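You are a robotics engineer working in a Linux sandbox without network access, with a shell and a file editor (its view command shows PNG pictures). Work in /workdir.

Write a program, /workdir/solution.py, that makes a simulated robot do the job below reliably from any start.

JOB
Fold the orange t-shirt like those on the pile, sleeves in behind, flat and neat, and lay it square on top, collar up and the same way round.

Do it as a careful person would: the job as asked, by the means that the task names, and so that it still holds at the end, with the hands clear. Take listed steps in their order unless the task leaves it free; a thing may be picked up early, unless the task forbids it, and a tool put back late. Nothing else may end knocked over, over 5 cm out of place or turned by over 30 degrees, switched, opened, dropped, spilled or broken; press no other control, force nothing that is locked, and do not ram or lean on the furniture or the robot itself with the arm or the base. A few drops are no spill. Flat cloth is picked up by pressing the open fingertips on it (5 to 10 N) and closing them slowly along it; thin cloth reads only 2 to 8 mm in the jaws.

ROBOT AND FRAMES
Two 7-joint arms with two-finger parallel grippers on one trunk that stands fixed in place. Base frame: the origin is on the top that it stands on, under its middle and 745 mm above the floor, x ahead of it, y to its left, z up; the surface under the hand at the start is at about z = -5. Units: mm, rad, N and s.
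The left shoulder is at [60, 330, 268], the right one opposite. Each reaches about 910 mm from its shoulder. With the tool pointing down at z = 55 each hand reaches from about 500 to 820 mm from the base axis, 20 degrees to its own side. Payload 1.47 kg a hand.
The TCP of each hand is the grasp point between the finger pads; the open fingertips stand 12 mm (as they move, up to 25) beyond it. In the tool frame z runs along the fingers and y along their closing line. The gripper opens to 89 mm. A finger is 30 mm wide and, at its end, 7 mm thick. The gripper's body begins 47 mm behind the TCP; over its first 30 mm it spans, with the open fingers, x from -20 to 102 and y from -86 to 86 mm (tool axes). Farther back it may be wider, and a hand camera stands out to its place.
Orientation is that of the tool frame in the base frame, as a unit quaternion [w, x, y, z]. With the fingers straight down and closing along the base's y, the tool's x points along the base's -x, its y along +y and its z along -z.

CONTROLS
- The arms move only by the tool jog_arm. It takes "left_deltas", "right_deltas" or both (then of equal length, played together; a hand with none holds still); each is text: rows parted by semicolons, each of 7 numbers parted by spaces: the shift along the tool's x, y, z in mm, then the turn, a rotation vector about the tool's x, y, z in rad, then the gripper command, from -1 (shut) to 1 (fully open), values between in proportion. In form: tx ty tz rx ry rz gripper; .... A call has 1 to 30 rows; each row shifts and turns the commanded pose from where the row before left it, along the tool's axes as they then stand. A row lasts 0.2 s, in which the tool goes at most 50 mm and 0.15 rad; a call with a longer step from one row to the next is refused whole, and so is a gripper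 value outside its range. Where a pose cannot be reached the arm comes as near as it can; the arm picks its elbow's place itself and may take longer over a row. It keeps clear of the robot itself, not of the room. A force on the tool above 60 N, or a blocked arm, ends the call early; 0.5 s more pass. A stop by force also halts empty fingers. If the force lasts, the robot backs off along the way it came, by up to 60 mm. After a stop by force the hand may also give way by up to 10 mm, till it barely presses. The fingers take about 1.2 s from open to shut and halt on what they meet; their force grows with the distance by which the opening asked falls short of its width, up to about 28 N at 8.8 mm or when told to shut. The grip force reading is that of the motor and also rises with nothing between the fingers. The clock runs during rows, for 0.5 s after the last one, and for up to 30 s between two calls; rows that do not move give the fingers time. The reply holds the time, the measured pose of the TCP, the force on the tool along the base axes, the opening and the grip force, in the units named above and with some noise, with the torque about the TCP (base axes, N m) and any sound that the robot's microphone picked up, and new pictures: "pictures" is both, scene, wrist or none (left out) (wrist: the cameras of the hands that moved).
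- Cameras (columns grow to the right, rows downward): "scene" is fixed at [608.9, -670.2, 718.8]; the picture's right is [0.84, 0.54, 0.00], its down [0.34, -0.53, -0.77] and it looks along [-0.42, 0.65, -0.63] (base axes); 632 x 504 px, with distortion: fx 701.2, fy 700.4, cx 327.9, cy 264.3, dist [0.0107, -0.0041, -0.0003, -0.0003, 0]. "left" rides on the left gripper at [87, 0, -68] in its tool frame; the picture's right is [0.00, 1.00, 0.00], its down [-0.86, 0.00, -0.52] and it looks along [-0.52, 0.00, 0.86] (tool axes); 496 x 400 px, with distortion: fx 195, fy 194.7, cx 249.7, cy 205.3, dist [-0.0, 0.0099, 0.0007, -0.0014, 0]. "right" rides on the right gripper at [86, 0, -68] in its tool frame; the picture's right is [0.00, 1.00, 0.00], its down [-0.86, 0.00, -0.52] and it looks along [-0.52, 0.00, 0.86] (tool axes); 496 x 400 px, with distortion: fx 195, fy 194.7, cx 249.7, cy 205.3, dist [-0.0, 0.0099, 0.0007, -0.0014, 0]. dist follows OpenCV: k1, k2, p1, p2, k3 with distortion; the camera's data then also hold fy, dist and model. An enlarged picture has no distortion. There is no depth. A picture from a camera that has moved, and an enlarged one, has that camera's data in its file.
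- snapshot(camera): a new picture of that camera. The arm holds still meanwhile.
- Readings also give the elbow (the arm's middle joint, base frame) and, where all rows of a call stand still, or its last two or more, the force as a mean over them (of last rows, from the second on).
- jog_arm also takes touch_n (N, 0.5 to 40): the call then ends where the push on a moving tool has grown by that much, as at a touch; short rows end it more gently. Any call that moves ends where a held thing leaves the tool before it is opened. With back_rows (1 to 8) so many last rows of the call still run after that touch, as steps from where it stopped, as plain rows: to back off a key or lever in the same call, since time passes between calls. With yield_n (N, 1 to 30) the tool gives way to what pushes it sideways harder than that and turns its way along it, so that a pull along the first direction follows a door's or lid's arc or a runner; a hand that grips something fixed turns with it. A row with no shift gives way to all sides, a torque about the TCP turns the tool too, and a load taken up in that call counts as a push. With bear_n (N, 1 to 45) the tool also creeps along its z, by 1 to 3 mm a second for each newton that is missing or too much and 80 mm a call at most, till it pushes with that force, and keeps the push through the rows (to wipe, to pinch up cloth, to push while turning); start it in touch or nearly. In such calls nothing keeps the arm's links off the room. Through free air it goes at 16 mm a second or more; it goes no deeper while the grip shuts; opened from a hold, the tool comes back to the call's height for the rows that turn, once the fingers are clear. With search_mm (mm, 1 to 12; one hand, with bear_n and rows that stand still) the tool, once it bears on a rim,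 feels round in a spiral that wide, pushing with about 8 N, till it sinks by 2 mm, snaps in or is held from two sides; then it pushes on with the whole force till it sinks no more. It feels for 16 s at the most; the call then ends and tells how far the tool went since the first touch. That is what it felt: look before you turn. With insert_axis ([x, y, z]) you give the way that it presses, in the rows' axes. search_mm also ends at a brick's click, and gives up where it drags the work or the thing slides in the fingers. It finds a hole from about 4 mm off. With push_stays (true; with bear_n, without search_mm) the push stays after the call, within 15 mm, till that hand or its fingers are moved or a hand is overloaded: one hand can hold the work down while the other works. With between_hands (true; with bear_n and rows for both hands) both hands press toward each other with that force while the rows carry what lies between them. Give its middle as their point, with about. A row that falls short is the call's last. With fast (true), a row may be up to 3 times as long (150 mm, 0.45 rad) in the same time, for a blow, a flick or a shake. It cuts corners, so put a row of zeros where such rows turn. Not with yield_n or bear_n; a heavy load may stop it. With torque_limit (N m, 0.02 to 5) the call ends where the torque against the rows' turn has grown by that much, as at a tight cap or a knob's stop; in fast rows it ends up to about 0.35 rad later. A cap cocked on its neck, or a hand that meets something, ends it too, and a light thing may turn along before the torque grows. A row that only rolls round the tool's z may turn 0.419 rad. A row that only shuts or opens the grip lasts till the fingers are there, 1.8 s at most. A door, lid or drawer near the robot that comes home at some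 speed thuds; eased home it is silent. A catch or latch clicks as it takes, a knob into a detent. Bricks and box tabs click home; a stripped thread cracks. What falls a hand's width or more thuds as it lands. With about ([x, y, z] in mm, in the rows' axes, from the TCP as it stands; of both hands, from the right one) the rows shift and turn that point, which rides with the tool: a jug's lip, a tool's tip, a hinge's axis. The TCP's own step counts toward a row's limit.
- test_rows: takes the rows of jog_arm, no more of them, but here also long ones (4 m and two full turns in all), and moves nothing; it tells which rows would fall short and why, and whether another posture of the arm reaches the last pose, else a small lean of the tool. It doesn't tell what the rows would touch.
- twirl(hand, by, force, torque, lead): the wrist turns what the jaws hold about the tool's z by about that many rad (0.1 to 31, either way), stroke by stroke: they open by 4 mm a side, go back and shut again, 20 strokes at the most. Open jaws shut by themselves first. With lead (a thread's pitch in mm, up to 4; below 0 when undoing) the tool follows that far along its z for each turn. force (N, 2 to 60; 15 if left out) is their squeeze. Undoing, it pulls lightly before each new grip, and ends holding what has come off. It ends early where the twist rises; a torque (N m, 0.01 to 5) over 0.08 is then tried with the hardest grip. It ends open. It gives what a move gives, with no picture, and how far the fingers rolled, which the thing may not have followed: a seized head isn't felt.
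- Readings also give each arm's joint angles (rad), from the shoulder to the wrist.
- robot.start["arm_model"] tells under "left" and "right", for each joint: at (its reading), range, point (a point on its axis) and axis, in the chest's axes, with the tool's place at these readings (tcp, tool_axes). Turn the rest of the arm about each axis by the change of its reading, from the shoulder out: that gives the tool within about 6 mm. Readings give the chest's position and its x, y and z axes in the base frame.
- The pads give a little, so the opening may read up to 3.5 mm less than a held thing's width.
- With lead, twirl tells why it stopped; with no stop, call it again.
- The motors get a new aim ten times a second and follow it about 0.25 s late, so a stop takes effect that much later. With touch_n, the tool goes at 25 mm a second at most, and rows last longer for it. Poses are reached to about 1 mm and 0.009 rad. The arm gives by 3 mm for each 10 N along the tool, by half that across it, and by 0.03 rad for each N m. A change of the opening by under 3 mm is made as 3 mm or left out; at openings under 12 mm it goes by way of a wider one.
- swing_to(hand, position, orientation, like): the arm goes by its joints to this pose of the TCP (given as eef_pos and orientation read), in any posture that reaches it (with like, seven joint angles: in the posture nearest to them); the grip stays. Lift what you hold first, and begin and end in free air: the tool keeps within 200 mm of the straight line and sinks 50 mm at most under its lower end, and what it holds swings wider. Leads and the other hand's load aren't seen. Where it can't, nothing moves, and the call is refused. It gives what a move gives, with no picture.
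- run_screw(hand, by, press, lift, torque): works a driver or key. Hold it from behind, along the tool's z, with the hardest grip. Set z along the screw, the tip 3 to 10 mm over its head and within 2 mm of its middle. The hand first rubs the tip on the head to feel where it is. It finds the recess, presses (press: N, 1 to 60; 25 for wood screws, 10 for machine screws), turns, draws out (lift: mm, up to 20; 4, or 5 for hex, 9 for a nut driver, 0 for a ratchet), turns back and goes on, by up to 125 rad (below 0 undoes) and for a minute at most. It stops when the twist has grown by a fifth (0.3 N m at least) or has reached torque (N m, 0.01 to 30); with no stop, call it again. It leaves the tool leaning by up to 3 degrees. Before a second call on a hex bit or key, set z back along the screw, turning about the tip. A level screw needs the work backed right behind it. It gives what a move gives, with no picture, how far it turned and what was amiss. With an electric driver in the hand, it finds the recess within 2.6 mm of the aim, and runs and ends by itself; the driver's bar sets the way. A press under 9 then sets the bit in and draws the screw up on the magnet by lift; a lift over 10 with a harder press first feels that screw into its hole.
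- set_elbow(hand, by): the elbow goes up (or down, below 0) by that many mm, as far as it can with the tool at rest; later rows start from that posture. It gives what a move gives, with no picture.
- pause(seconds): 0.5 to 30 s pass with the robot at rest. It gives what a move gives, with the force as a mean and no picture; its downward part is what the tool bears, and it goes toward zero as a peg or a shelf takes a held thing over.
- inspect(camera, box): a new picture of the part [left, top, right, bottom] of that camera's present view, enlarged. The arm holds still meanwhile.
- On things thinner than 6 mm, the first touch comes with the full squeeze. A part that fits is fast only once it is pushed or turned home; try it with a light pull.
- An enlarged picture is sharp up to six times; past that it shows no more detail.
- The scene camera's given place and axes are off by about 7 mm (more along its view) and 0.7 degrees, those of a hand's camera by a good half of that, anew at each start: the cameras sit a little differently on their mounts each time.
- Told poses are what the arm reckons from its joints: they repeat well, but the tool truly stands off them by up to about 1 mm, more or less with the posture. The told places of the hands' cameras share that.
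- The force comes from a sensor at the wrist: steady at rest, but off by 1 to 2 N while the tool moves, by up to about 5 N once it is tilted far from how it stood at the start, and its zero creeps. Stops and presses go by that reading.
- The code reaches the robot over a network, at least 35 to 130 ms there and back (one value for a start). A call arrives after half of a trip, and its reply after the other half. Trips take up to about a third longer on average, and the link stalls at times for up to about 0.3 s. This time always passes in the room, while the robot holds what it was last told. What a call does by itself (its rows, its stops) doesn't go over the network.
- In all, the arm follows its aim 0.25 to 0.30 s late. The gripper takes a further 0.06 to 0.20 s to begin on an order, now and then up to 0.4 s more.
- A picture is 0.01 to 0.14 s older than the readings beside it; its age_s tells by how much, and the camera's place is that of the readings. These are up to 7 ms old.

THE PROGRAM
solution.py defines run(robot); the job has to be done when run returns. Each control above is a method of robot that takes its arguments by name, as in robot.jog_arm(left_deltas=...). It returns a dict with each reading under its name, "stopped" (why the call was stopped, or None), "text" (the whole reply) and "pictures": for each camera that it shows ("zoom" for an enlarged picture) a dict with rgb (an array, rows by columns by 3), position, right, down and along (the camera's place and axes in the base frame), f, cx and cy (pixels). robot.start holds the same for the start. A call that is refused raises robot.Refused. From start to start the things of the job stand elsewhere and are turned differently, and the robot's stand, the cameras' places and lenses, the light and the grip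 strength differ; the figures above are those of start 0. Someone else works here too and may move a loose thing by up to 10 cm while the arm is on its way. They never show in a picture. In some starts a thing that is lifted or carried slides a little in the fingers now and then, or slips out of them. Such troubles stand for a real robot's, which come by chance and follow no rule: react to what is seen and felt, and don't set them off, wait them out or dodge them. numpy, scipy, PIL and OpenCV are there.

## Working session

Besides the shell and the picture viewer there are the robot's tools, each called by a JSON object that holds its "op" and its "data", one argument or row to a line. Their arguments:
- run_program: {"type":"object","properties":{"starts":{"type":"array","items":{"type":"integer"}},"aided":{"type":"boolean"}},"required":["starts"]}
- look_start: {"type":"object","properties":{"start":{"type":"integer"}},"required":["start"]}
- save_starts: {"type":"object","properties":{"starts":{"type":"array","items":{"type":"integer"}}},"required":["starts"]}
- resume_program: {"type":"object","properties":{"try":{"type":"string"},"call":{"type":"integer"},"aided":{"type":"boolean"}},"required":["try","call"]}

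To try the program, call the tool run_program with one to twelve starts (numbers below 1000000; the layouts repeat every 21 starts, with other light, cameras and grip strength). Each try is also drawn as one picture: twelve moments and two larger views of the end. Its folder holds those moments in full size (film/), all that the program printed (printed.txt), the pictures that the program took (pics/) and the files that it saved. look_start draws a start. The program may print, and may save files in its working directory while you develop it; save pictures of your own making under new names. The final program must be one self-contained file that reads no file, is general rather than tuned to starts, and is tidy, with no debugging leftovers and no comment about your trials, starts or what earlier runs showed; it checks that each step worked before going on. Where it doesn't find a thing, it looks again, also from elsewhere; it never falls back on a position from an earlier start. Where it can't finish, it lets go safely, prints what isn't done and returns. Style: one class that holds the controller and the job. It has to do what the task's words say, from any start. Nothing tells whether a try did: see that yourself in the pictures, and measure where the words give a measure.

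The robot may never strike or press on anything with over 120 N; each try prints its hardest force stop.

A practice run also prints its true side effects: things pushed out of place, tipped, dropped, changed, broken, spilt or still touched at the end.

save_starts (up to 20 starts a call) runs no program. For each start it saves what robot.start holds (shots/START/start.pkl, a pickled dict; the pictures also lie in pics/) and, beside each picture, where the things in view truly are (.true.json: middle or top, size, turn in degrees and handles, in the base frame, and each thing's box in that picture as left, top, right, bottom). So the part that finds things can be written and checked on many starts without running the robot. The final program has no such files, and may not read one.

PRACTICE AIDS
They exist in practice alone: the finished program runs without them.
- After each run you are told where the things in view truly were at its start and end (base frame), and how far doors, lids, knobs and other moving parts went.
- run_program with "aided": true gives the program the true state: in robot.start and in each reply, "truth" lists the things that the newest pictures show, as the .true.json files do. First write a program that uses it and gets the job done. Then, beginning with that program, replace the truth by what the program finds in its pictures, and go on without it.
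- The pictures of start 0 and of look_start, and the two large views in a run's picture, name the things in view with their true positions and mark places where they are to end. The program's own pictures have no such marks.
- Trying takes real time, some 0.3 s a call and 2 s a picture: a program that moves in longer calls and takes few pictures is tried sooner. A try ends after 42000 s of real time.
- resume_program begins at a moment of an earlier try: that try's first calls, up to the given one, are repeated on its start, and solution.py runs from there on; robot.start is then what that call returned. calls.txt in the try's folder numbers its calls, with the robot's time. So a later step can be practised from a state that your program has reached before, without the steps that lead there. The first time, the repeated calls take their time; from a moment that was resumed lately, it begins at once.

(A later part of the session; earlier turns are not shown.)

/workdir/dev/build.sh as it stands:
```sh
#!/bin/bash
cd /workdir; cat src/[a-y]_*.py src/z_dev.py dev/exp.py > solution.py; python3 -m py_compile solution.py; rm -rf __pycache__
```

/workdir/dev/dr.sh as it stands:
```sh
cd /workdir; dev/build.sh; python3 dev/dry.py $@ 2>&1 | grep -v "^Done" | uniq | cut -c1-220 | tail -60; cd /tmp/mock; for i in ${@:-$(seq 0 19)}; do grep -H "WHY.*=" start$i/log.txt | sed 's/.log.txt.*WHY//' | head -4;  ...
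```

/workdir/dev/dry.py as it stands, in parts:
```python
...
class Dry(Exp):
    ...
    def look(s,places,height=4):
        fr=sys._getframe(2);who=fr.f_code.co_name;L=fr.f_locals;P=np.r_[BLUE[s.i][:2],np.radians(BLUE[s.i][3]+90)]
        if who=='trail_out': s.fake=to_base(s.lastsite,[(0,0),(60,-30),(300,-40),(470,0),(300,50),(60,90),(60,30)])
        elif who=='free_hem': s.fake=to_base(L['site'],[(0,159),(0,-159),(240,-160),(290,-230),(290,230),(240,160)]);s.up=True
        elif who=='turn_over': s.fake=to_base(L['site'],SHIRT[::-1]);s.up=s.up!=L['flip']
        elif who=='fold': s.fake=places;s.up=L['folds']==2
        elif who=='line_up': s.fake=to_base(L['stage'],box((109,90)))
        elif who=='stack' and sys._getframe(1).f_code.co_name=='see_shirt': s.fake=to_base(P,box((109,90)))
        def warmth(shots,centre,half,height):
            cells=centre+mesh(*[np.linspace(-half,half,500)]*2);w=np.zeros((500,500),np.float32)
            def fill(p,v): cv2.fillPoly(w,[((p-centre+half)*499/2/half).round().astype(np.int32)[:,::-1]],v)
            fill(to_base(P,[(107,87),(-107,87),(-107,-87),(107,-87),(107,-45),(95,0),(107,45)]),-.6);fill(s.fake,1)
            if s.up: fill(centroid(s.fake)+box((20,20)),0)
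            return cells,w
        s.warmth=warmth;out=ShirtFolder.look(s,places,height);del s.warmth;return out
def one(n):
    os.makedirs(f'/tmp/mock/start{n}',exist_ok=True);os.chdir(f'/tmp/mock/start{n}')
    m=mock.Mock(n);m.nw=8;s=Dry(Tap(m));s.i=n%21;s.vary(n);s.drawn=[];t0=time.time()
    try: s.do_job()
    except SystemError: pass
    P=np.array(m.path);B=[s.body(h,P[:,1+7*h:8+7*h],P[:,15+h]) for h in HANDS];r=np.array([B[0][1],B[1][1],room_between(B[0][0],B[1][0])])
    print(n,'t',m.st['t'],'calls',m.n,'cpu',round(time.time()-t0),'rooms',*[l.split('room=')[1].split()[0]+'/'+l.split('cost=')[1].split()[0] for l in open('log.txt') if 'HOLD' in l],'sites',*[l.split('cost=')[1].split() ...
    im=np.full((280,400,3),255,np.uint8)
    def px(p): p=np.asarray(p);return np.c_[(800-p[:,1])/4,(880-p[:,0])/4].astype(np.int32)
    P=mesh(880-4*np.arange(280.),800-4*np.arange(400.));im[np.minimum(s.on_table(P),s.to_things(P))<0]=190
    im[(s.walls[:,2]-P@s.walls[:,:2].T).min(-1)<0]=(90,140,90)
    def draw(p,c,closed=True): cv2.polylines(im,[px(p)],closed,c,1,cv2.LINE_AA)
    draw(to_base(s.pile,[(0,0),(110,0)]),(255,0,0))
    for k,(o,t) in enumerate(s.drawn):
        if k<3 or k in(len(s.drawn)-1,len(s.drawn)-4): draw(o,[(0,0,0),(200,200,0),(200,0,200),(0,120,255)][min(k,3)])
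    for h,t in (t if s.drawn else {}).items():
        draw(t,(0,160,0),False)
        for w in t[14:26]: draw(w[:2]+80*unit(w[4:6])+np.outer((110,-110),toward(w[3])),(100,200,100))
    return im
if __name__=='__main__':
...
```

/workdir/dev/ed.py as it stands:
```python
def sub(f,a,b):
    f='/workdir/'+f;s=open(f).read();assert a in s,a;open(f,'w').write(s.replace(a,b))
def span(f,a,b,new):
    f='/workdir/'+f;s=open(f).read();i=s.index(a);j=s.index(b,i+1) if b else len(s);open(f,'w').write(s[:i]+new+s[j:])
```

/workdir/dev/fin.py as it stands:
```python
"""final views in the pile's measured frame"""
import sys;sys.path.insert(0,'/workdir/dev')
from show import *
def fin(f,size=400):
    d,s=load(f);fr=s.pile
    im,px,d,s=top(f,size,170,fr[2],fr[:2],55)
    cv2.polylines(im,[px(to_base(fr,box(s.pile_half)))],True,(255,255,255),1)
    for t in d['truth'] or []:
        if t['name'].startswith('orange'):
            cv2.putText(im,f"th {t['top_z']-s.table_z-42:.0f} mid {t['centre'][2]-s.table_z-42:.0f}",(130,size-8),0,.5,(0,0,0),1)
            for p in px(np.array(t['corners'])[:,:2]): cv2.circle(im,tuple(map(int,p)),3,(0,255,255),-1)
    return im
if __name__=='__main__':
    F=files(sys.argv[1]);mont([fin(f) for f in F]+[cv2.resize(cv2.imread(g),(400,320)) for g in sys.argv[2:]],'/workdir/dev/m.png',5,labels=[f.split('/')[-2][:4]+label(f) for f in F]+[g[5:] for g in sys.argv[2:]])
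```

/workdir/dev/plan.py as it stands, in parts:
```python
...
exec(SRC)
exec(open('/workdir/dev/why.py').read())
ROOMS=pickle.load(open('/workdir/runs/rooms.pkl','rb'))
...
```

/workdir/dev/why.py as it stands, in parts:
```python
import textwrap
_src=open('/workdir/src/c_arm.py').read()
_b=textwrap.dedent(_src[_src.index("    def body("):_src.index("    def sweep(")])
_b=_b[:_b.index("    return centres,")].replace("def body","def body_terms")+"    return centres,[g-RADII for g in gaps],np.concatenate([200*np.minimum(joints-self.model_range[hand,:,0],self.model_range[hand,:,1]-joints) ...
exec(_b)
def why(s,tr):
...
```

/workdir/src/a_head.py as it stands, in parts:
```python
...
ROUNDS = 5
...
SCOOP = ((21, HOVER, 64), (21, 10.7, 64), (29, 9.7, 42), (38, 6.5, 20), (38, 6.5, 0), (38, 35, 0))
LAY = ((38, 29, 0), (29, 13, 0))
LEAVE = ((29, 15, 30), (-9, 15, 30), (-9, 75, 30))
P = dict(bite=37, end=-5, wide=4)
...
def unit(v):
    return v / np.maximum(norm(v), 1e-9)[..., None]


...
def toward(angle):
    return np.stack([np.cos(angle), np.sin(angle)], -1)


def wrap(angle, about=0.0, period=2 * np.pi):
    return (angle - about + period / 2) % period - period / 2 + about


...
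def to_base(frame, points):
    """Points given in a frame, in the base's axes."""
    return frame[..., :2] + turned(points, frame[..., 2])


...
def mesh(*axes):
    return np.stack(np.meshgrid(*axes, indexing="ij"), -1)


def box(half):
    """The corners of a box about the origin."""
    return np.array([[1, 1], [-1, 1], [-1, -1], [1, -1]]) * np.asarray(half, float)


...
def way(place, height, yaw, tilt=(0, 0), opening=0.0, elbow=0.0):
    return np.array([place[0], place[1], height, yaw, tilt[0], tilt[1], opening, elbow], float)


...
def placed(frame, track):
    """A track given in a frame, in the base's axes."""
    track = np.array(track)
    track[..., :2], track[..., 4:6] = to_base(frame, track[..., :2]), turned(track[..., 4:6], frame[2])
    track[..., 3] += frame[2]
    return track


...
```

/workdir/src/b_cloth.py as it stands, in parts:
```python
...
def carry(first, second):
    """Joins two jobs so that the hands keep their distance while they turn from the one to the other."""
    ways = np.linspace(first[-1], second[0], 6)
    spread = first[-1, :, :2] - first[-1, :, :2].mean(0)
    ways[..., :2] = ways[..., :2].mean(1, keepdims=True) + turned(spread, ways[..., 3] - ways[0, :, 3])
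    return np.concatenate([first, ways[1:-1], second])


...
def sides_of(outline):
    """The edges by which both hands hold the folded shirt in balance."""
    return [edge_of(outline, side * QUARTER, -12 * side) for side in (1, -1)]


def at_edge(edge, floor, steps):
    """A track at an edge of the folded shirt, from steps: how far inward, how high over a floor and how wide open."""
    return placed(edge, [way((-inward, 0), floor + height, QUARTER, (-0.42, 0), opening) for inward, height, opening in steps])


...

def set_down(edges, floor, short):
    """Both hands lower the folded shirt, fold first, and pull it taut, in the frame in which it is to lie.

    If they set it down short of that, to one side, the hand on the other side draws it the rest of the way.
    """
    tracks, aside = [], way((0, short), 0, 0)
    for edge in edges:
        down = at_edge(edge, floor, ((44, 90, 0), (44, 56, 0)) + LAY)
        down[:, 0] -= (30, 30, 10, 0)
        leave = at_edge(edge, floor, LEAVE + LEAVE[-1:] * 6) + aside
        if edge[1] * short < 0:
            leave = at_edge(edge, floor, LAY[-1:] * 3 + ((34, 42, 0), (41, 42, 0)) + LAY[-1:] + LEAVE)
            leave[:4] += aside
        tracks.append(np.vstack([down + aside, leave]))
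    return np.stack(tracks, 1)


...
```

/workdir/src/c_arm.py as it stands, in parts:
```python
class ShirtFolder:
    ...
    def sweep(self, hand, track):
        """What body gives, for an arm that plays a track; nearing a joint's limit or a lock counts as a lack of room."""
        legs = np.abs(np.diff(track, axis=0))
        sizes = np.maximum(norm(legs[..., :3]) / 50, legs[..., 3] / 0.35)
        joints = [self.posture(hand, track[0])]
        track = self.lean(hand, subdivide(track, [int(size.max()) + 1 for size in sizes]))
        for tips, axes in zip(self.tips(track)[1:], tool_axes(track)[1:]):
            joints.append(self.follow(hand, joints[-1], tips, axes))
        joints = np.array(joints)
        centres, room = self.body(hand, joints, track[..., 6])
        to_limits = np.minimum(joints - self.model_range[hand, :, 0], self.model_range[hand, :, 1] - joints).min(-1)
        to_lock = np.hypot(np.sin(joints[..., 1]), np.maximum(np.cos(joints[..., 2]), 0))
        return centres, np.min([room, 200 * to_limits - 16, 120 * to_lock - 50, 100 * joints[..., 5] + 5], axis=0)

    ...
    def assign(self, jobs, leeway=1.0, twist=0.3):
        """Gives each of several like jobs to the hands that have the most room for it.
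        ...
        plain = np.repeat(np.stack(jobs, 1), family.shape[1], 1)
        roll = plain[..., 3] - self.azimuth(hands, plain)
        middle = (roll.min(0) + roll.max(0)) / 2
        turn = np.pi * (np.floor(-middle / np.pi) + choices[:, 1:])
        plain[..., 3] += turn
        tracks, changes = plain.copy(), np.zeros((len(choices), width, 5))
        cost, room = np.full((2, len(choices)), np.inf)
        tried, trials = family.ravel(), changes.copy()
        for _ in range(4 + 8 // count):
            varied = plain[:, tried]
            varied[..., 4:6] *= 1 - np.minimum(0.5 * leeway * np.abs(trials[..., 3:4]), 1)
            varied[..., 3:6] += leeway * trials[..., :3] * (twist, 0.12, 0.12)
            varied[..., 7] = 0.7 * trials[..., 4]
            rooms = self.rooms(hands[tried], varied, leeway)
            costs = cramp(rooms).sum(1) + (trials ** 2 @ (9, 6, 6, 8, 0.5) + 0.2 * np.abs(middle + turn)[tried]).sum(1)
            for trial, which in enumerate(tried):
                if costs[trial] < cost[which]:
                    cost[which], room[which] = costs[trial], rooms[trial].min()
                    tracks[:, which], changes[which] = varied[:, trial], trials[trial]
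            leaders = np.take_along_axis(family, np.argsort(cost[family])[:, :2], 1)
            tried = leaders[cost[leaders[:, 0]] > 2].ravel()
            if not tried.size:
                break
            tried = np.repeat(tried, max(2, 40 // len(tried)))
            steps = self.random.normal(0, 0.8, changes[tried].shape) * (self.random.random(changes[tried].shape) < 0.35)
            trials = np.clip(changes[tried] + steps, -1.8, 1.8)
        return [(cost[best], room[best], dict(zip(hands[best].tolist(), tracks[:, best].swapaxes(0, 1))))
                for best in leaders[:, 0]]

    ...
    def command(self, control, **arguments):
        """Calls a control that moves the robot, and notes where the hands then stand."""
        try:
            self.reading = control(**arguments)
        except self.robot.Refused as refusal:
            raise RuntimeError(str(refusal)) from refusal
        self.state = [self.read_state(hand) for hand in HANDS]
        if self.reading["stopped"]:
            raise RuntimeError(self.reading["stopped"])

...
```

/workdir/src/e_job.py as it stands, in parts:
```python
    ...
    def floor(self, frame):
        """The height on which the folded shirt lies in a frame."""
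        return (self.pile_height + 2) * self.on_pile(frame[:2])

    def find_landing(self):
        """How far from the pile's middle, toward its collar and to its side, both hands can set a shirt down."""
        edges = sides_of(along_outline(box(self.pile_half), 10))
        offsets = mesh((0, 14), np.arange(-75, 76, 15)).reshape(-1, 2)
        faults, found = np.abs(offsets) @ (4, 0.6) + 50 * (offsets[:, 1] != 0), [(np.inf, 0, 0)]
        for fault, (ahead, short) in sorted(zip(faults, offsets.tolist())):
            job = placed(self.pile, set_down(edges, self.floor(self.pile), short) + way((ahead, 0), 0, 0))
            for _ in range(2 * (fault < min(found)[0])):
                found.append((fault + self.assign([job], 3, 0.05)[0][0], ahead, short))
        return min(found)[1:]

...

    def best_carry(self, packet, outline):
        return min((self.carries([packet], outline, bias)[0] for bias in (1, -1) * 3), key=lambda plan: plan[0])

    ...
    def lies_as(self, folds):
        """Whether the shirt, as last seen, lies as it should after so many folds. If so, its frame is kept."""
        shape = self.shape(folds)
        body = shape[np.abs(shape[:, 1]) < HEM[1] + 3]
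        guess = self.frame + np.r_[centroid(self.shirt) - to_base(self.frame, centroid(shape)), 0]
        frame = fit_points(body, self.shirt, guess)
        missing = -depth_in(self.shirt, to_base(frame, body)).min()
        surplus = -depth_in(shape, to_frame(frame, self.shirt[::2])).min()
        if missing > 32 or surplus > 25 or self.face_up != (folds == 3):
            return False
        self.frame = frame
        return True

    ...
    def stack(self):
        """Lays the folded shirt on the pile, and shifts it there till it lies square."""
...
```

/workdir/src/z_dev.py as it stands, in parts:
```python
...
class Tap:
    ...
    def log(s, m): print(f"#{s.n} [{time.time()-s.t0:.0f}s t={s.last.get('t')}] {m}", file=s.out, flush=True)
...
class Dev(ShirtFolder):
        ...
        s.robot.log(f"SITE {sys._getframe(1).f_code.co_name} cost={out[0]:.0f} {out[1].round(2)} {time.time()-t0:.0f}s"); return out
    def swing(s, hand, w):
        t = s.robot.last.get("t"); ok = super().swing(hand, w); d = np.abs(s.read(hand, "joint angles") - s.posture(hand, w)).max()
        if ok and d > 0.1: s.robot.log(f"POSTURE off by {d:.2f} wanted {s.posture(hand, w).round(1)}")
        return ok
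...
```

View /workdir/dev/m.png

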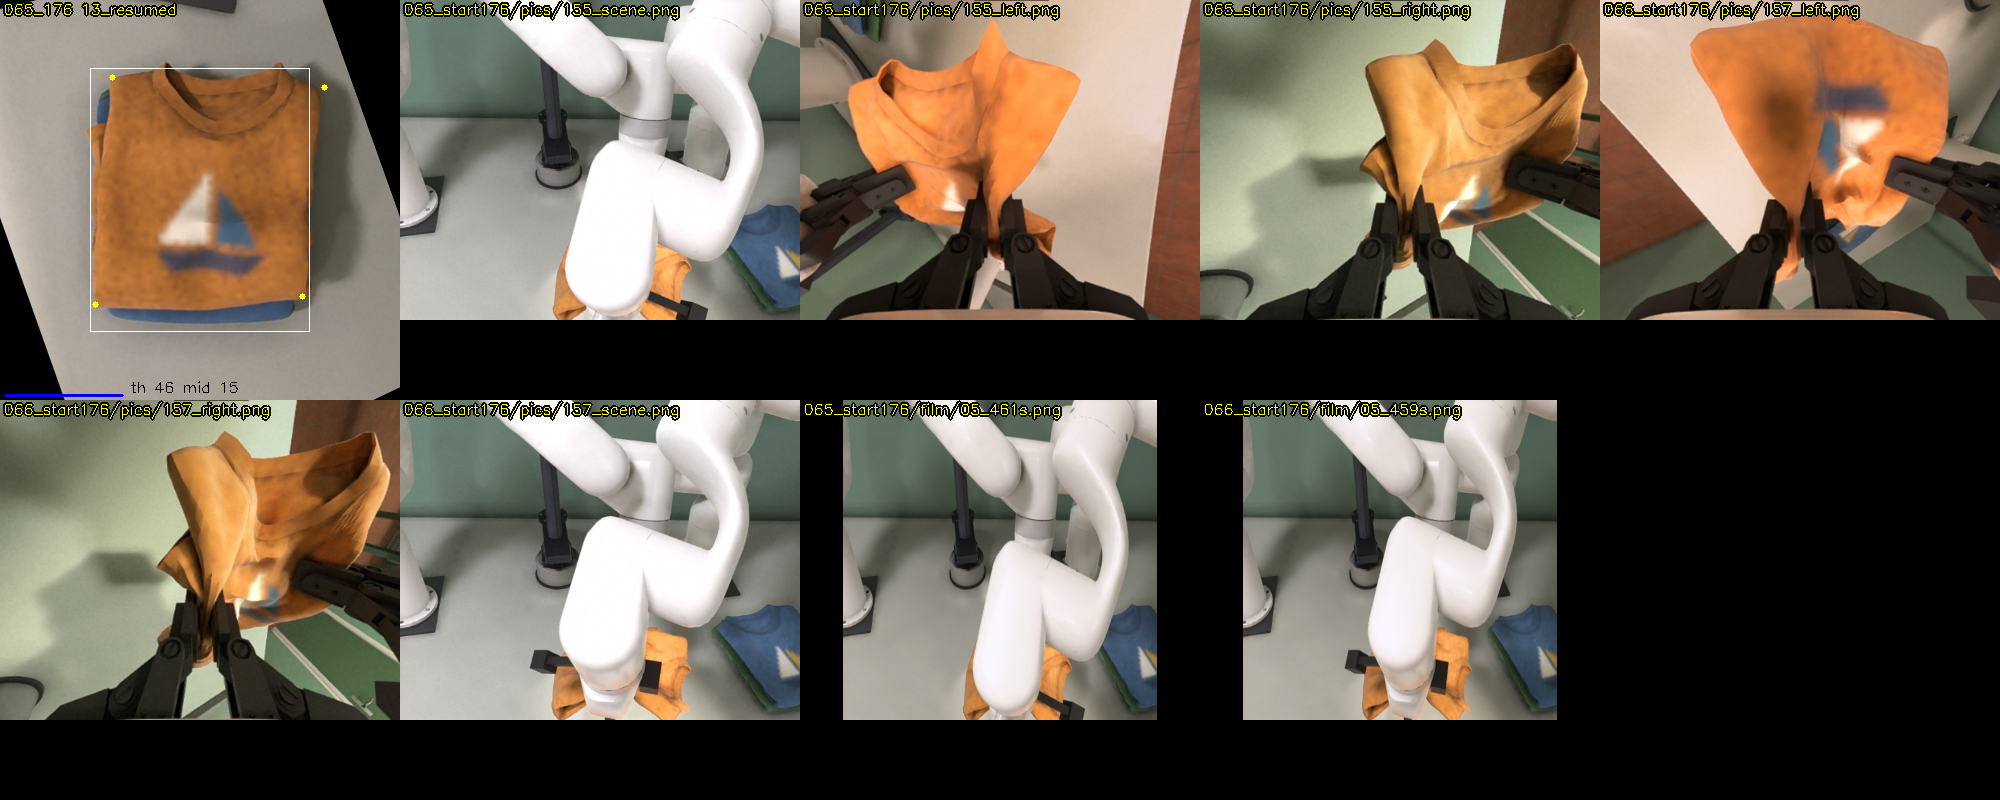

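```bash
cd /workdir && cat > /tmp/e3.py <<'E'
import sys;sys.path.insert(0,'/workdir/dev')
from ed import *
B,C,E,A='src/b_cloth.py','src/c_arm.py','src/e_job.py','src/a_head.py'
span(B,'def set_down(','','''def set_down(edges, floor, ahead, short):
    """Both hands lower the folded shirt, fold first, and pull it taut, in the frame in which it is to lie.

    For want of reach they may lay it a little ahead, or short to one side; then one draws it the rest of the way.
    """
    tracks, aside = [], way((0, short), 0, 0)
    for edge in np.add(edges, (ahead, 0, 0)):
        down = at_edge(edge, floor, ((44, 90, 0), (44, 56, 0)) + LAY)
        down[:, 0] -= np.maximum(np.array([30, 30, 10, 0]) - 2 * ahead, 0)
        leave = at_edge(edge, floor, LEAVE + LEAVE[-1:] * 6) + aside
        if edge[1] * short < 0:
            leave = at_edge(edge, floor, LAY[-1:] * 3 + ((34, 42, 0), (41, 42, 0)) + LAY[-1:] + LEAVE)
            leave[:4] += aside
        tracks.append(np.vstack([down + aside, leave]))
    return np.stack(tracks, 1)


def pick_up(edges, floor, height):
    """Both hands take the folded shirt by its sides and lift it, letting it sag to a stiff trough, in its frame."""
    return np.stack([at_edge(edge, floor, SCOOP + ((44, height - floor, 0),)) for edge in edges], 1)
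''')
span(E,"        offsets = mesh((0, 14)","    def best_carry(",'''        offsets = mesh((0, 12), np.arange(-75, 76, 15)).reshape(-1, 2)
        faults, found = np.abs(offsets) @ (3, 0.4) + 50 * (offsets[:, 1] != 0), [(np.inf, None)]
        for fault, offset in sorted(zip(faults, offsets.tolist())):
            if fault < min(found)[0]:
                job = placed(self.pile, set_down(edges, self.floor(self.pile), *offset))
                found.append((fault + self.assign([job], 3, 0.05)[0][0], offset))
        return min(found)[1]

    def carries(self, packets, outline, bias=0.0):
        """For each of some frames, the plan to carry a folded shirt of some outline from there onto the pile.

        The shirt goes round the arms' stands, and turns by the angle that is nearest to a bias.
        """
        edges, top, jobs = sides_of(outline), self.floor(self.pile), []
        for packet in packets:
            goal = np.r_[self.pile[:2], wrap(self.pile[2], packet[2] + bias)]
            jobs.append(carry(placed(packet, pick_up(edges, self.floor(packet), top + 96)),
                              placed(goal, set_down(edges, top, *self.landing))))
            aloft = jobs[-1][len(SCOOP) + 1:][:4]
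            off = aloft[..., :2].mean(1, keepdims=True) - self.shoulder[:, :2]
            beyond = np.sqrt(np.maximum(330 ** 2 - off[..., 1] ** 2, 120 ** 2)) - off[..., 0]
            aloft[..., 0] += beyond.max(1, initial=0, keepdims=True)
        return self.assign(jobs, np.clip(np.arange(len(jobs[0])) * 0.6 - 2.4, 0.3, 3), 0.05)

''')
sub(E,"for bias in (1, -1) * 3)","for bias in (1, -1) * 2)")
sub(C,"        for _ in range(4 + 8 // count):\n","        for content in [2] * (4 + 8 // count) + [25] * (24 // count ** 2):\n")
sub(C,"cost[leaders[:, 0]] > 2]","cost[leaders[:, 0]] > content]")
sub(C,"""            steps = self.random.normal(0, 0.8, changes[tried].shape) * (self.random.random(changes[tried].shape) < 0.35)
""","""            steps = self.random.normal(0, self.random.uniform(0.2, 1.2, (len(tried), 1, 1)), changes[tried].shape)
            steps *= self.random.random(steps.shape) < 0.35
""")
sub(C,"100 * joints[..., 5] + 5]","60 * joints[..., 5] + 10]")
sub('dev/why.py',"100*joints[...,5:6]+3","60*joints[...,5:6]+9")
E
python3 /tmp/e3.py && (timeout 570 python3 dev/plan.py 2 16 23 37 6 10 15 19 2>&1 | cut -c1-200)
```

```text
2 [ 422.8 -350.2    1.9] [12, 45] cost 180 cpu 15 18 clear 75 over -78 15/9 24/3 19/6 11/13 7/37
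16 [ 428.2 -187.2    1.9] [12, 0] cost 181 cpu 14 20 clear 60 over -81 19/6 20/4 14/13 18/6 3/78
37 [469.7 289.3   4.2] [12, 0] cost 191 cpu 7 22 clear 78 over -62 18/8 10/12 20/2 10/20 3/51
23 [ 621.6 -246.2    2.8] [12, 45] cost 183 cpu 15 19 clear 84 over -75 17/9 23/4 19/5 12/20 4/25
6 [ 571.6 -237.9    2.5] [0, 45] cost 104 cpu 5 15 clear 61 over -78 19/5 5/25 20/5 11/17 22/2
10 [ 475.2 -344.7    1.9] [0, 0] cost 148 cpu 0 18 clear 99 over 50 15/14 21/1 18/6 9/20 11/24
19 [ 349.6 -397.4    1.7] [0, 0] cost 313 cpu 0 16 clear -8 over 35 -5/59 16/11 21/1 8/21 1/58 
     0 L:lean0@5/23=-8 L:edge0@3/23=-5 R:lim3@14/23=13 
     4 L:other11@2/38=1 L:lim3@29/38=6 arms14-11@8/38=17 L:wall20@31/38=18
15 [ 142.  -207.1    1. ] [0, 0] cost 438 cpu 0 14 clear 11 over -124 8/45 13/25 7/20 4/30 -10/177 17/5 0/45 
     4 L:lim6@0/35=-10 arms8-8@21/35=-2 L:foot3@2/35=-1 L:mast11@2/35=0 
     6 L:lim7@2/33=-1 R:pile0@2/33=11 R:lock0@8/33=12 L:lean0@17/33=16
```

```bash
cd /workdir && cat > /tmp/e4.py <<'E'
import sys;sys.path.insert(0,'/workdir/dev')
from ed import *
B,C,E,A='src/b_cloth.py','src/c_arm.py','src/e_job.py','src/a_head.py'
sub(E,"missing > 32 or","missing > (32 if folds else 28) or")
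sub(C,'''        if self.reading["stopped"]:
            raise RuntimeError(self.reading["stopped"])''','''        stopped = self.reading["stopped"]
        if stopped and not ("bear_n" in arguments and "left the tool" in stopped):
            raise RuntimeError(stopped)''')
sub(C,"and notes where the hands then stand.","and notes where the hands then stand. A missed pinch is no fault.")
sub('dev/dry.py',"s.fake=to_base(P,box((109,90)))","s.fake=to_base(L['goal'],box((109,90)))")
sub('dev/dry.py',"        for w in t[14:26]: draw(w[:2]+80*unit(w[4:6])+np.outer((110,-110),toward(w[3])),(100,200,100))\n","")
sub('src/z_dev.py',"    def swing(s, hand, w):","""    def find_landing(s):
        out = super().find_landing(); s.robot.log(f"LANDING {out}"); return out
    def swing(s, hand, w):""")
E
python3 /tmp/e4.py; cat > dev/exp.py <<'E'
RESUME = {}; ROUNDS = 1
class Exp(Dev):
    def vary(s, n):
        if n % 21 in (16, 1, 3, 18, 8, 14): P.update(bite=27, end=-15)
E
timeout 580 bash dev/dr.sh 2 16 12 18
```

```text
16 t 188.1 calls 92 cpu 93 rooms 28/1 28/0 21/2 16/14 22/3 16/9 0/59 sites 193 10 4 174 least [ 1. 14. 15.] [88. 63. 72.]
2 t 178.0 calls 88 cpu 97 rooms 31/0 32/0 20/5 8/23 23/2 14/16 11/19 sites 163 16 3 128 least [ 8. 23.  9.] [50. 58. 84.]
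18 t 187.6 calls 93 cpu 67 rooms 31/0 24/0 9/16 17/9 19/6 10/25 10/30 sites 254 36 4 226 least [12. 12. 18.] [45. 88. 72.]
12 t 188.7 calls 98 cpu 79 rooms 31/0 23/19 7/24 16/7 18/7 6/34 35/0 14/16 sites 352 129 28 365 least [  6. -10.  -1.] [76. 52. 94.]
start16 logged L:lean0@13/43=-3 L:lim7@2/43=-0 L:other8@33/43=0 L:pile1@33/43=9
start12 fold_once L:other11@17/21=6 L:lean0@11/21=6 L:pile1@2/21=7 arms6-8@0/21=15
start18 fold_once L:lean0@11/21=10 L:lim3@18/21=10 L:own3@18/21=14 arms8-6@0/21=18
start18 logged R:lim7@4/35=9 R:wall20@21/35=11 R:lock0@27/35=16
```

{"op": "run_program", "data": {
  "starts": [189,190,191,192,194,195,197,199,201,203,205,207],
  "aided": true
}}

```text
start 189: the program ran to its end; ended at 461 s after 143 calls; force stops 0; side effects: none; picture: runs/068_start189/film.png
truly, at the start (base frame, mm): orange t-shirt middle [255.0, -180.0, 21.0], its own corners (two of the hem, then the upper outer ends) [[271.0, -169.0, -3.0], [204.0, -164.0, -3.0], [162.0, -161.0, 1.0], [353.0, -169.0, -4.0]], the middle of its top edge [161.0, -114.0, -3.0], 24% lying open; folded blue t-shirt middle [241.0, -515.0, 27.0], turned -67.0 degrees; folded green t-shirt middle [249.0, -501.0, 5.0], turned -70.0 degrees
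truly, at the end (base frame, mm): orange t-shirt middle [237.0, -504.0, 52.0], its own corners (two of the hem, then the upper outer ends) [[270.0, -468.0, 43.0], [334.0, -541.0, 42.0], [262.0, -482.0, 48.0], [289.0, -479.0, 45.0]], the middle of its top edge [319.0, -419.0, 39.0], 29% lying open
Trouble in fold_and_stack: the folded shirt came undone.
Not done: the orange shirt does not lie neatly folded on the pile.

start 190: the program ran to its end; ended at 466 s after 139 calls; force stops 0; side effects: none; picture: runs/068_start190/film.png
truly, at the start (base frame, mm): orange t-shirt middle [223.0, -232.0, 25.0], its own corners (two of the hem, then the upper outer ends) [[204.0, -233.0, 0.0], [259.0, -271.0, 0.0], [294.0, -295.0, 4.0], [132.0, -192.0, 0.0]], the middle of its top edge [272.0, -336.0, 1.0], 24% lying open; folded blue t-shirt middle [278.0, 181.0, 30.0], turned 96.0 degrees; folded green t-shirt middle [266.0, 170.0, 9.0], turned 93.0 degrees
truly, at the end (base frame, mm): orange t-shirt middle [299.0, 180.0, 54.0], its own corners (two of the hem, then the upper outer ends) [[246.0, 54.0, 17.0], [230.0, 254.0, 48.0], [279.0, 160.0, 56.0], [288.0, 180.0, 45.0]], the middle of its top edge [176.0, 183.0, 42.0], 33% lying open
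Trouble in fold_and_stack: the folded shirt came undone.
Not done: the orange shirt does not lie neatly folded on the pile.

start 191: the program ran to its end; ended at 461 s after 211 calls; force stops 0; side effects: none; picture: runs/068_start191/film.png
truly, at the start (base frame, mm): orange t-shirt middle [212.0, -137.0, 17.0], its own corners (two of the hem, then the upper outer ends) [[229.0, -130.0, -7.0], [166.0, -110.0, -7.0], [125.0, -97.0, -3.0], [310.0, -148.0, -8.0]], the middle of its top edge [135.0, -51.0, -7.0], 24% lying open; folded blue t-shirt middle [429.0, -592.0, 22.0], turned -36.0 degrees; folded green t-shirt middle [428.0, -575.0, 1.0], turned -38.0 degrees
truly, at the end (base frame, mm): orange t-shirt middle [434.0, -586.0, 47.0], its own corners (two of the hem, then the upper outer ends) [[433.0, -531.0, 39.0], [529.0, -566.0, 41.0], [428.0, -537.0, 58.0], [438.0, -573.0, 49.0]], the middle of its top edge [476.0, -506.0, 35.0], 26% lying open
Trouble in fold_once: there is no free way for the arms.
Trouble in fold_once: there is no free way for the arms.
Trouble in fold_and_stack: the folded shirt came undone.
Not done: the orange shirt does not lie neatly folded on the pile.

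start 192: the program ran to its end; ended at 698 s after 170 calls; force stops 0; side effects: none; picture: runs/068_start192/film.png
truly, at the start (base frame, mm): orange t-shirt middle [205.0, -68.0, 26.0], its own corners (two of the hem, then the upper outer ends) [[186.0, -69.0, 1.0], [241.0, -107.0, 1.0], [276.0, -131.0, 5.0], [114.0, -29.0, 1.0]], the middle of its top edge [253.0, -172.0, 1.0], 24% lying open; folded blue t-shirt middle [309.0, 326.0, 31.0], turned 117.0 degrees; folded green t-shirt middle [303.0, 321.0, 10.0], turned 114.0 degrees
truly, at the end (base frame, mm): orange t-shirt middle [292.0, 72.0, 16.0], its own corners (two of the hem, then the upper outer ends) [[249.0, 140.0, 12.0], [340.0, 160.0, 4.0], [393.0, 129.0, 5.0], [291.0, 28.0, 17.0]], the middle of its top edge [277.0, 194.0, 19.0], 29% lying open
Trouble in fold_and_stack: a fold did not come out neatly.
Not done: the orange shirt does not lie neatly folded on the pile.

start 194: the program ran to its end; ended at 269 s after 73 calls; force stops 0; side effects: none; picture: runs/068_start194/film.png
truly, at the start (base frame, mm): orange t-shirt middle [176.0, 55.0, 25.0], its own corners (two of the hem, then the upper outer ends) [[163.0, 69.0, 0.0], [165.0, 3.0, 0.0], [167.0, -39.0, 4.0], [153.0, 151.0, 0.0]], the middle of its top edge [121.0, -46.0, 0.0], 24% lying open; folded blue t-shirt middle [474.0, 326.0, 30.0], turned 53.0 degrees; folded green t-shirt middle [458.0, 326.0, 9.0], turned 50.0 degrees
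truly, at the end (base frame, mm): orange t-shirt middle [286.0, 18.0, 5.0], its own corners (two of the hem, then the upper outer ends) [[337.0, 275.0, 6.0], [487.0, 135.0, 24.0], [315.0, -172.0, 9.0], [105.0, 8.0, 14.0]], the middle of its top edge [162.0, -141.0, 1.0], 73% lying open
Trouble in fold_and_stack: a fold did not come out neatly.
Not done: the orange shirt does not lie neatly folded on the pile.

start 195: the program ran to its end; ended at 438 s after 131 calls; force stops 0; side effects: none; picture: runs/068_start195/film.png
truly, at the start (base frame, mm): orange t-shirt middle [204.0, -148.0, 21.0], its own corners (two of the hem, then the upper outer ends) [[217.0, -134.0, -3.0], [151.0, -144.0, -3.0], [109.0, -151.0, 1.0], [297.0, -114.0, -3.0]], the middle of its top edge [97.0, -106.0, -3.0], 24% lying open; folded blue t-shirt middle [487.0, -557.0, 27.0], turned -73.0 degrees; folded green t-shirt middle [491.0, -547.0, 6.0], turned -76.0 degrees
truly, at the end (base frame, mm): orange t-shirt middle [521.0, -655.0, 43.0], its own corners (two of the hem, then the upper outer ends) [[588.0, -601.0, 51.0], [600.0, -688.0, 39.0], [557.0, -615.0, 57.0], [569.0, -667.0, 37.0]], the middle of its top edge [629.0, -631.0, 36.0], 30% lying open
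Trouble in fold_and_stack: the folded shirt does not come to lie square on the pile.
Not done: the orange shirt does not lie neatly folded on the pile.

start 197: the program ran to its end; ended at 359 s after 110 calls; force stops 0; side effects: none; picture: runs/068_start197/film.png
truly, at the start (base frame, mm): orange t-shirt middle [347.0, 0.0, 21.0], its own corners (two of the hem, then the upper outer ends) [[331.0, 11.0, -4.0], [351.0, -53.0, -3.0], [363.0, -93.0, 1.0], [301.0, 88.0, -4.0]], the middle of its top edge [320.0, -111.0, -3.0], 24% lying open; folded blue t-shirt middle [317.0, 396.0, 26.0], turned 100.0 degrees; folded green t-shirt middle [308.0, 389.0, 5.0], turned 97.0 degrees
truly, at the end (base frame, mm): orange t-shirt middle [329.0, 398.0, 50.0], its own corners (two of the hem, then the upper outer ends) [[259.0, 313.0, 44.0], [249.0, 466.0, 50.0], [327.0, 446.0, 42.0], [291.0, 359.0, 55.0]], the middle of its top edge [212.0, 380.0, 39.0], 31% lying open; folded blue t-shirt middle [317.0, 396.0, 26.0], turned 100.0 degrees; folded green t-shirt middle [308.0, 389.0, 5.0], turned 97.0 degrees
Trouble in fold_and_stack: the folded shirt came undone.
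Not done: the orange shirt does not lie neatly folded on the pile.

start 199: the program ran to its end; ended at 406 s after 118 calls; force stops 0; side effects: none; picture: runs/068_start199/film.png
truly, at the start (base frame, mm): orange t-shirt middle [303.0, -188.0, 18.0], its own corners (two of the hem, then the upper outer ends) [[287.0, -199.0, -6.0], [353.0, -205.0, -6.0], [396.0, -208.0, -2.0], [205.0, -199.0, -7.0]], the middle of its top edge [396.0, -255.0, -6.0], 24% lying open; folded blue t-shirt middle [299.0, 300.0, 23.0], turned 137.0 degrees; folded green t-shirt middle [296.0, 294.0, 2.0], turned 135.0 degrees
truly, at the end (base frame, mm): orange t-shirt middle [292.0, 323.0, 49.0], its own corners (two of the hem, then the upper outer ends) [[326.0, 199.0, 36.0], [207.0, 312.0, 39.0], [293.0, 305.0, 40.0], [320.0, 270.0, 50.0]], the middle of its top edge [208.0, 247.0, 36.0], 30% lying open
Trouble in fold_and_stack: the folded shirt came undone.
Not done: the orange shirt does not lie neatly folded on the pile.

start 201: the program ran to its end; ended at 633 s after 150 calls; force stops 0; side effects: none; picture: runs/068_start201/film.png
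truly, at the start (base frame, mm): orange t-shirt middle [254.0, -238.0, 23.0], its own corners (two of the hem, then the upper outer ends) [[236.0, -244.0, -2.0], [299.0, -267.0, -2.0], [339.0, -281.0, 2.0], [156.0, -223.0, -2.0]], the middle of its top edge [327.0, -327.0, -1.0], 24% lying open; folded blue t-shirt middle [238.0, 121.0, 28.0], turned 92.0 degrees; folded green t-shirt middle [226.0, 115.0, 7.0], turned 89.0 degrees
truly, at the end (base frame, mm): orange t-shirt middle [333.0, -281.0, 3.0], its own corners (two of the hem, then the upper outer ends) [[480.0, -396.0, 7.0], [188.0, -481.0, 9.0], [107.0, -169.0, 5.0], [486.0, -190.0, 1.0]], the middle of its top edge [352.0, -84.0, -1.0], 80% lying open
Trouble in turn_over: stopped in row 4 (left hand): the held thing left the tool; the commanded pose is now the measured one.
Trouble in turn_over: stopped in row 4 (left hand): the held thing left the tool; the commanded pose is now the measured one.
failed: TimeoutError('dev limit')

start 203: the program ran to its end; ended at 419 s after 134 calls; force stops 0; side effects: none; picture: runs/068_start203/film.png
truly, at the start (base frame, mm): orange t-shirt middle [163.0, 78.0, 18.0], its own corners (two of the hem, then the upper outer ends) [[145.0, 81.0, -6.0], [190.0, 32.0, -6.0], [219.0, 1.0, -2.0], [83.0, 135.0, -7.0]], the middle of its top edge [189.0, -34.0, -6.0], 24% lying open; folded blue t-shirt middle [394.0, 403.0, 24.0], turned 75.0 degrees; folded green t-shirt middle [380.0, 398.0, 3.0], turned 72.0 degrees
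truly, at the end (base frame, mm): orange t-shirt middle [419.0, 412.0, 48.0], its own corners (two of the hem, then the upper outer ends) [[328.0, 393.0, 40.0], [374.0, 503.0, 36.0], [406.0, 503.0, 35.0], [423.0, 393.0, 48.0]], the middle of its top edge [303.0, 440.0, 36.0], 29% lying open; folded blue t-shirt middle [394.0, 414.0, 24.0], turned 71.0 degrees; folded green t-shirt middle [381.0, 403.0, 3.0], turned 70.0 degrees
Done: the orange shirt lies folded on the pile.

start 205: the program ran to its end; ended at 410 s after 111 calls; force stops 0; side effects: none; picture: runs/068_start205/film.png
truly, at the start (base frame, mm): orange t-shirt middle [177.0, -138.0, 20.0], its own corners (two of the hem, then the upper outer ends) [[194.0, -145.0, -5.0], [162.0, -86.0, -4.0], [141.0, -50.0, 0.0], [241.0, -213.0, -5.0]], the middle of its top edge [180.0, -23.0, -4.0], 24% lying open; folded blue t-shirt middle [62.0, -570.0, 25.0], turned -103.0 degrees
truly, at the end (base frame, mm): orange t-shirt middle [55.0, -565.0, 49.0], its own corners (two of the hem, then the upper outer ends) [[141.0, -539.0, 41.0], [125.0, -624.0, 49.0], [88.0, -556.0, 53.0], [93.0, -580.0, 41.0]], the middle of its top edge [169.0, -594.0, 38.0], 29% lying open
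Done: the orange shirt lies folded on the pile.

start 207: the program ran to its end; ended at 349 s after 110 calls; force stops 0; side effects: none; picture: runs/068_start207/film.png
truly, at the start (base frame, mm): orange t-shirt middle [292.0, 271.0, 16.0], its own corners (two of the hem, then the upper outer ends) [[311.0, 272.0, -8.0], [258.0, 312.0, -8.0], [224.0, 337.0, -4.0], [381.0, 229.0, -9.0]], the middle of its top edge [248.0, 377.0, -8.0], 24% lying open; folded blue t-shirt middle [178.0, -85.0, 22.0], turned -98.0 degrees; folded green t-shirt middle [189.0, -83.0, 0.0], turned -101.0 degrees
truly, at the end (base frame, mm): orange t-shirt middle [171.0, -91.0, 47.0], its own corners (two of the hem, then the upper outer ends) [[261.0, -48.0, 36.0], [223.0, -141.0, 34.0], [178.0, -77.0, 42.0], [223.0, -87.0, 52.0]], the middle of its top edge [276.0, -112.0, 34.0], 29% lying open
Trouble in fold_and_stack: the folded shirt came undone.
Not done: the orange shirt does not lie neatly folded on the pile.
```

```bash
cd /workdir; for d in runs/068_*; do echo $d $(ls $d | grep pkl | tr '\n' ' ' | sed 's/.pkl//g'); done; python3 dev/fin.py '068*/*stack'
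```

```text
runs/068_start189 01_see_pile 02_spread 03_trail_out 04_free_hem 05_turn_over 06_fold 07_fold 08_fold 09_see_pile 10_stack 11_stack 12_stack 13_stack 14_stack
runs/068_start190 01_see_pile 02_spread 03_trail_out 04_free_hem 05_turn_over 06_fold 07_fold 08_fold 09_see_pile 10_stack 11_stack 12_stack 13_stack
runs/068_start191 01_see_pile 02_spread 03_trail_out 04_free_hem 05_turn_over 06_fold 07_fold 08_fold 09_fold 10_fold 11_fold 12_fold 13_fold 14_fold 15_see_pile 16_stack
runs/068_start192 01_see_pile 02_spread 03_trail_out 04_free_hem 05_turn_over 06_turn_over 07_turn_over 08_turn_over 09_turn_over 10_turn_over 11_turn_over 12_fold 13_fold 14_fold 15_fold
runs/068_start194 01_see_pile 02_spread 03_trail_out 04_free_hem 05_turn_over 06_turn_over 07_fold 08_fold
runs/068_start195 01_see_pile 02_spread 03_trail_out 04_free_hem 05_turn_over 06_fold 07_fold 08_fold 09_see_pile 10_stack 11_stack 12_stack 13_stack 14_stack
runs/068_start197 01_see_pile 02_spread 03_trail_out 04_free_hem 05_turn_over 06_fold 07_fold 08_fold 09_see_pile 10_stack 11_stack
runs/068_start199 01_see_pile 02_spread 03_trail_out 04_free_hem 05_turn_over 06_fold 07_fold 08_fold 09_see_pile 10_stack 11_stack 12_stack
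runs/068_start201 01_see_pile 02_spread 03_trail_out 04_free_hem 05_turn_over 06_spread 07_trail_out 08_free_hem 09_free_hem 10_free_hem 11_turn_over 12_spread
runs/068_start203 01_see_pile 02_spread 03_trail_out 04_free_hem 05_turn_over 06_fold 07_fold 08_fold 09_fold 10_see_pile 11_stack 12_stack 13_stack 14_stack
runs/068_start205 01_see_pile 02_spread 03_trail_out 04_free_hem 05_turn_over 06_fold 07_fold 08_fold 09_see_pile 10_stack 11_stack
runs/068_start207 01_see_pile 02_spread 03_trail_out 04_free_hem 05_turn_over 06_fold 07_fold 08_fold 09_see_pile 10_stack
```

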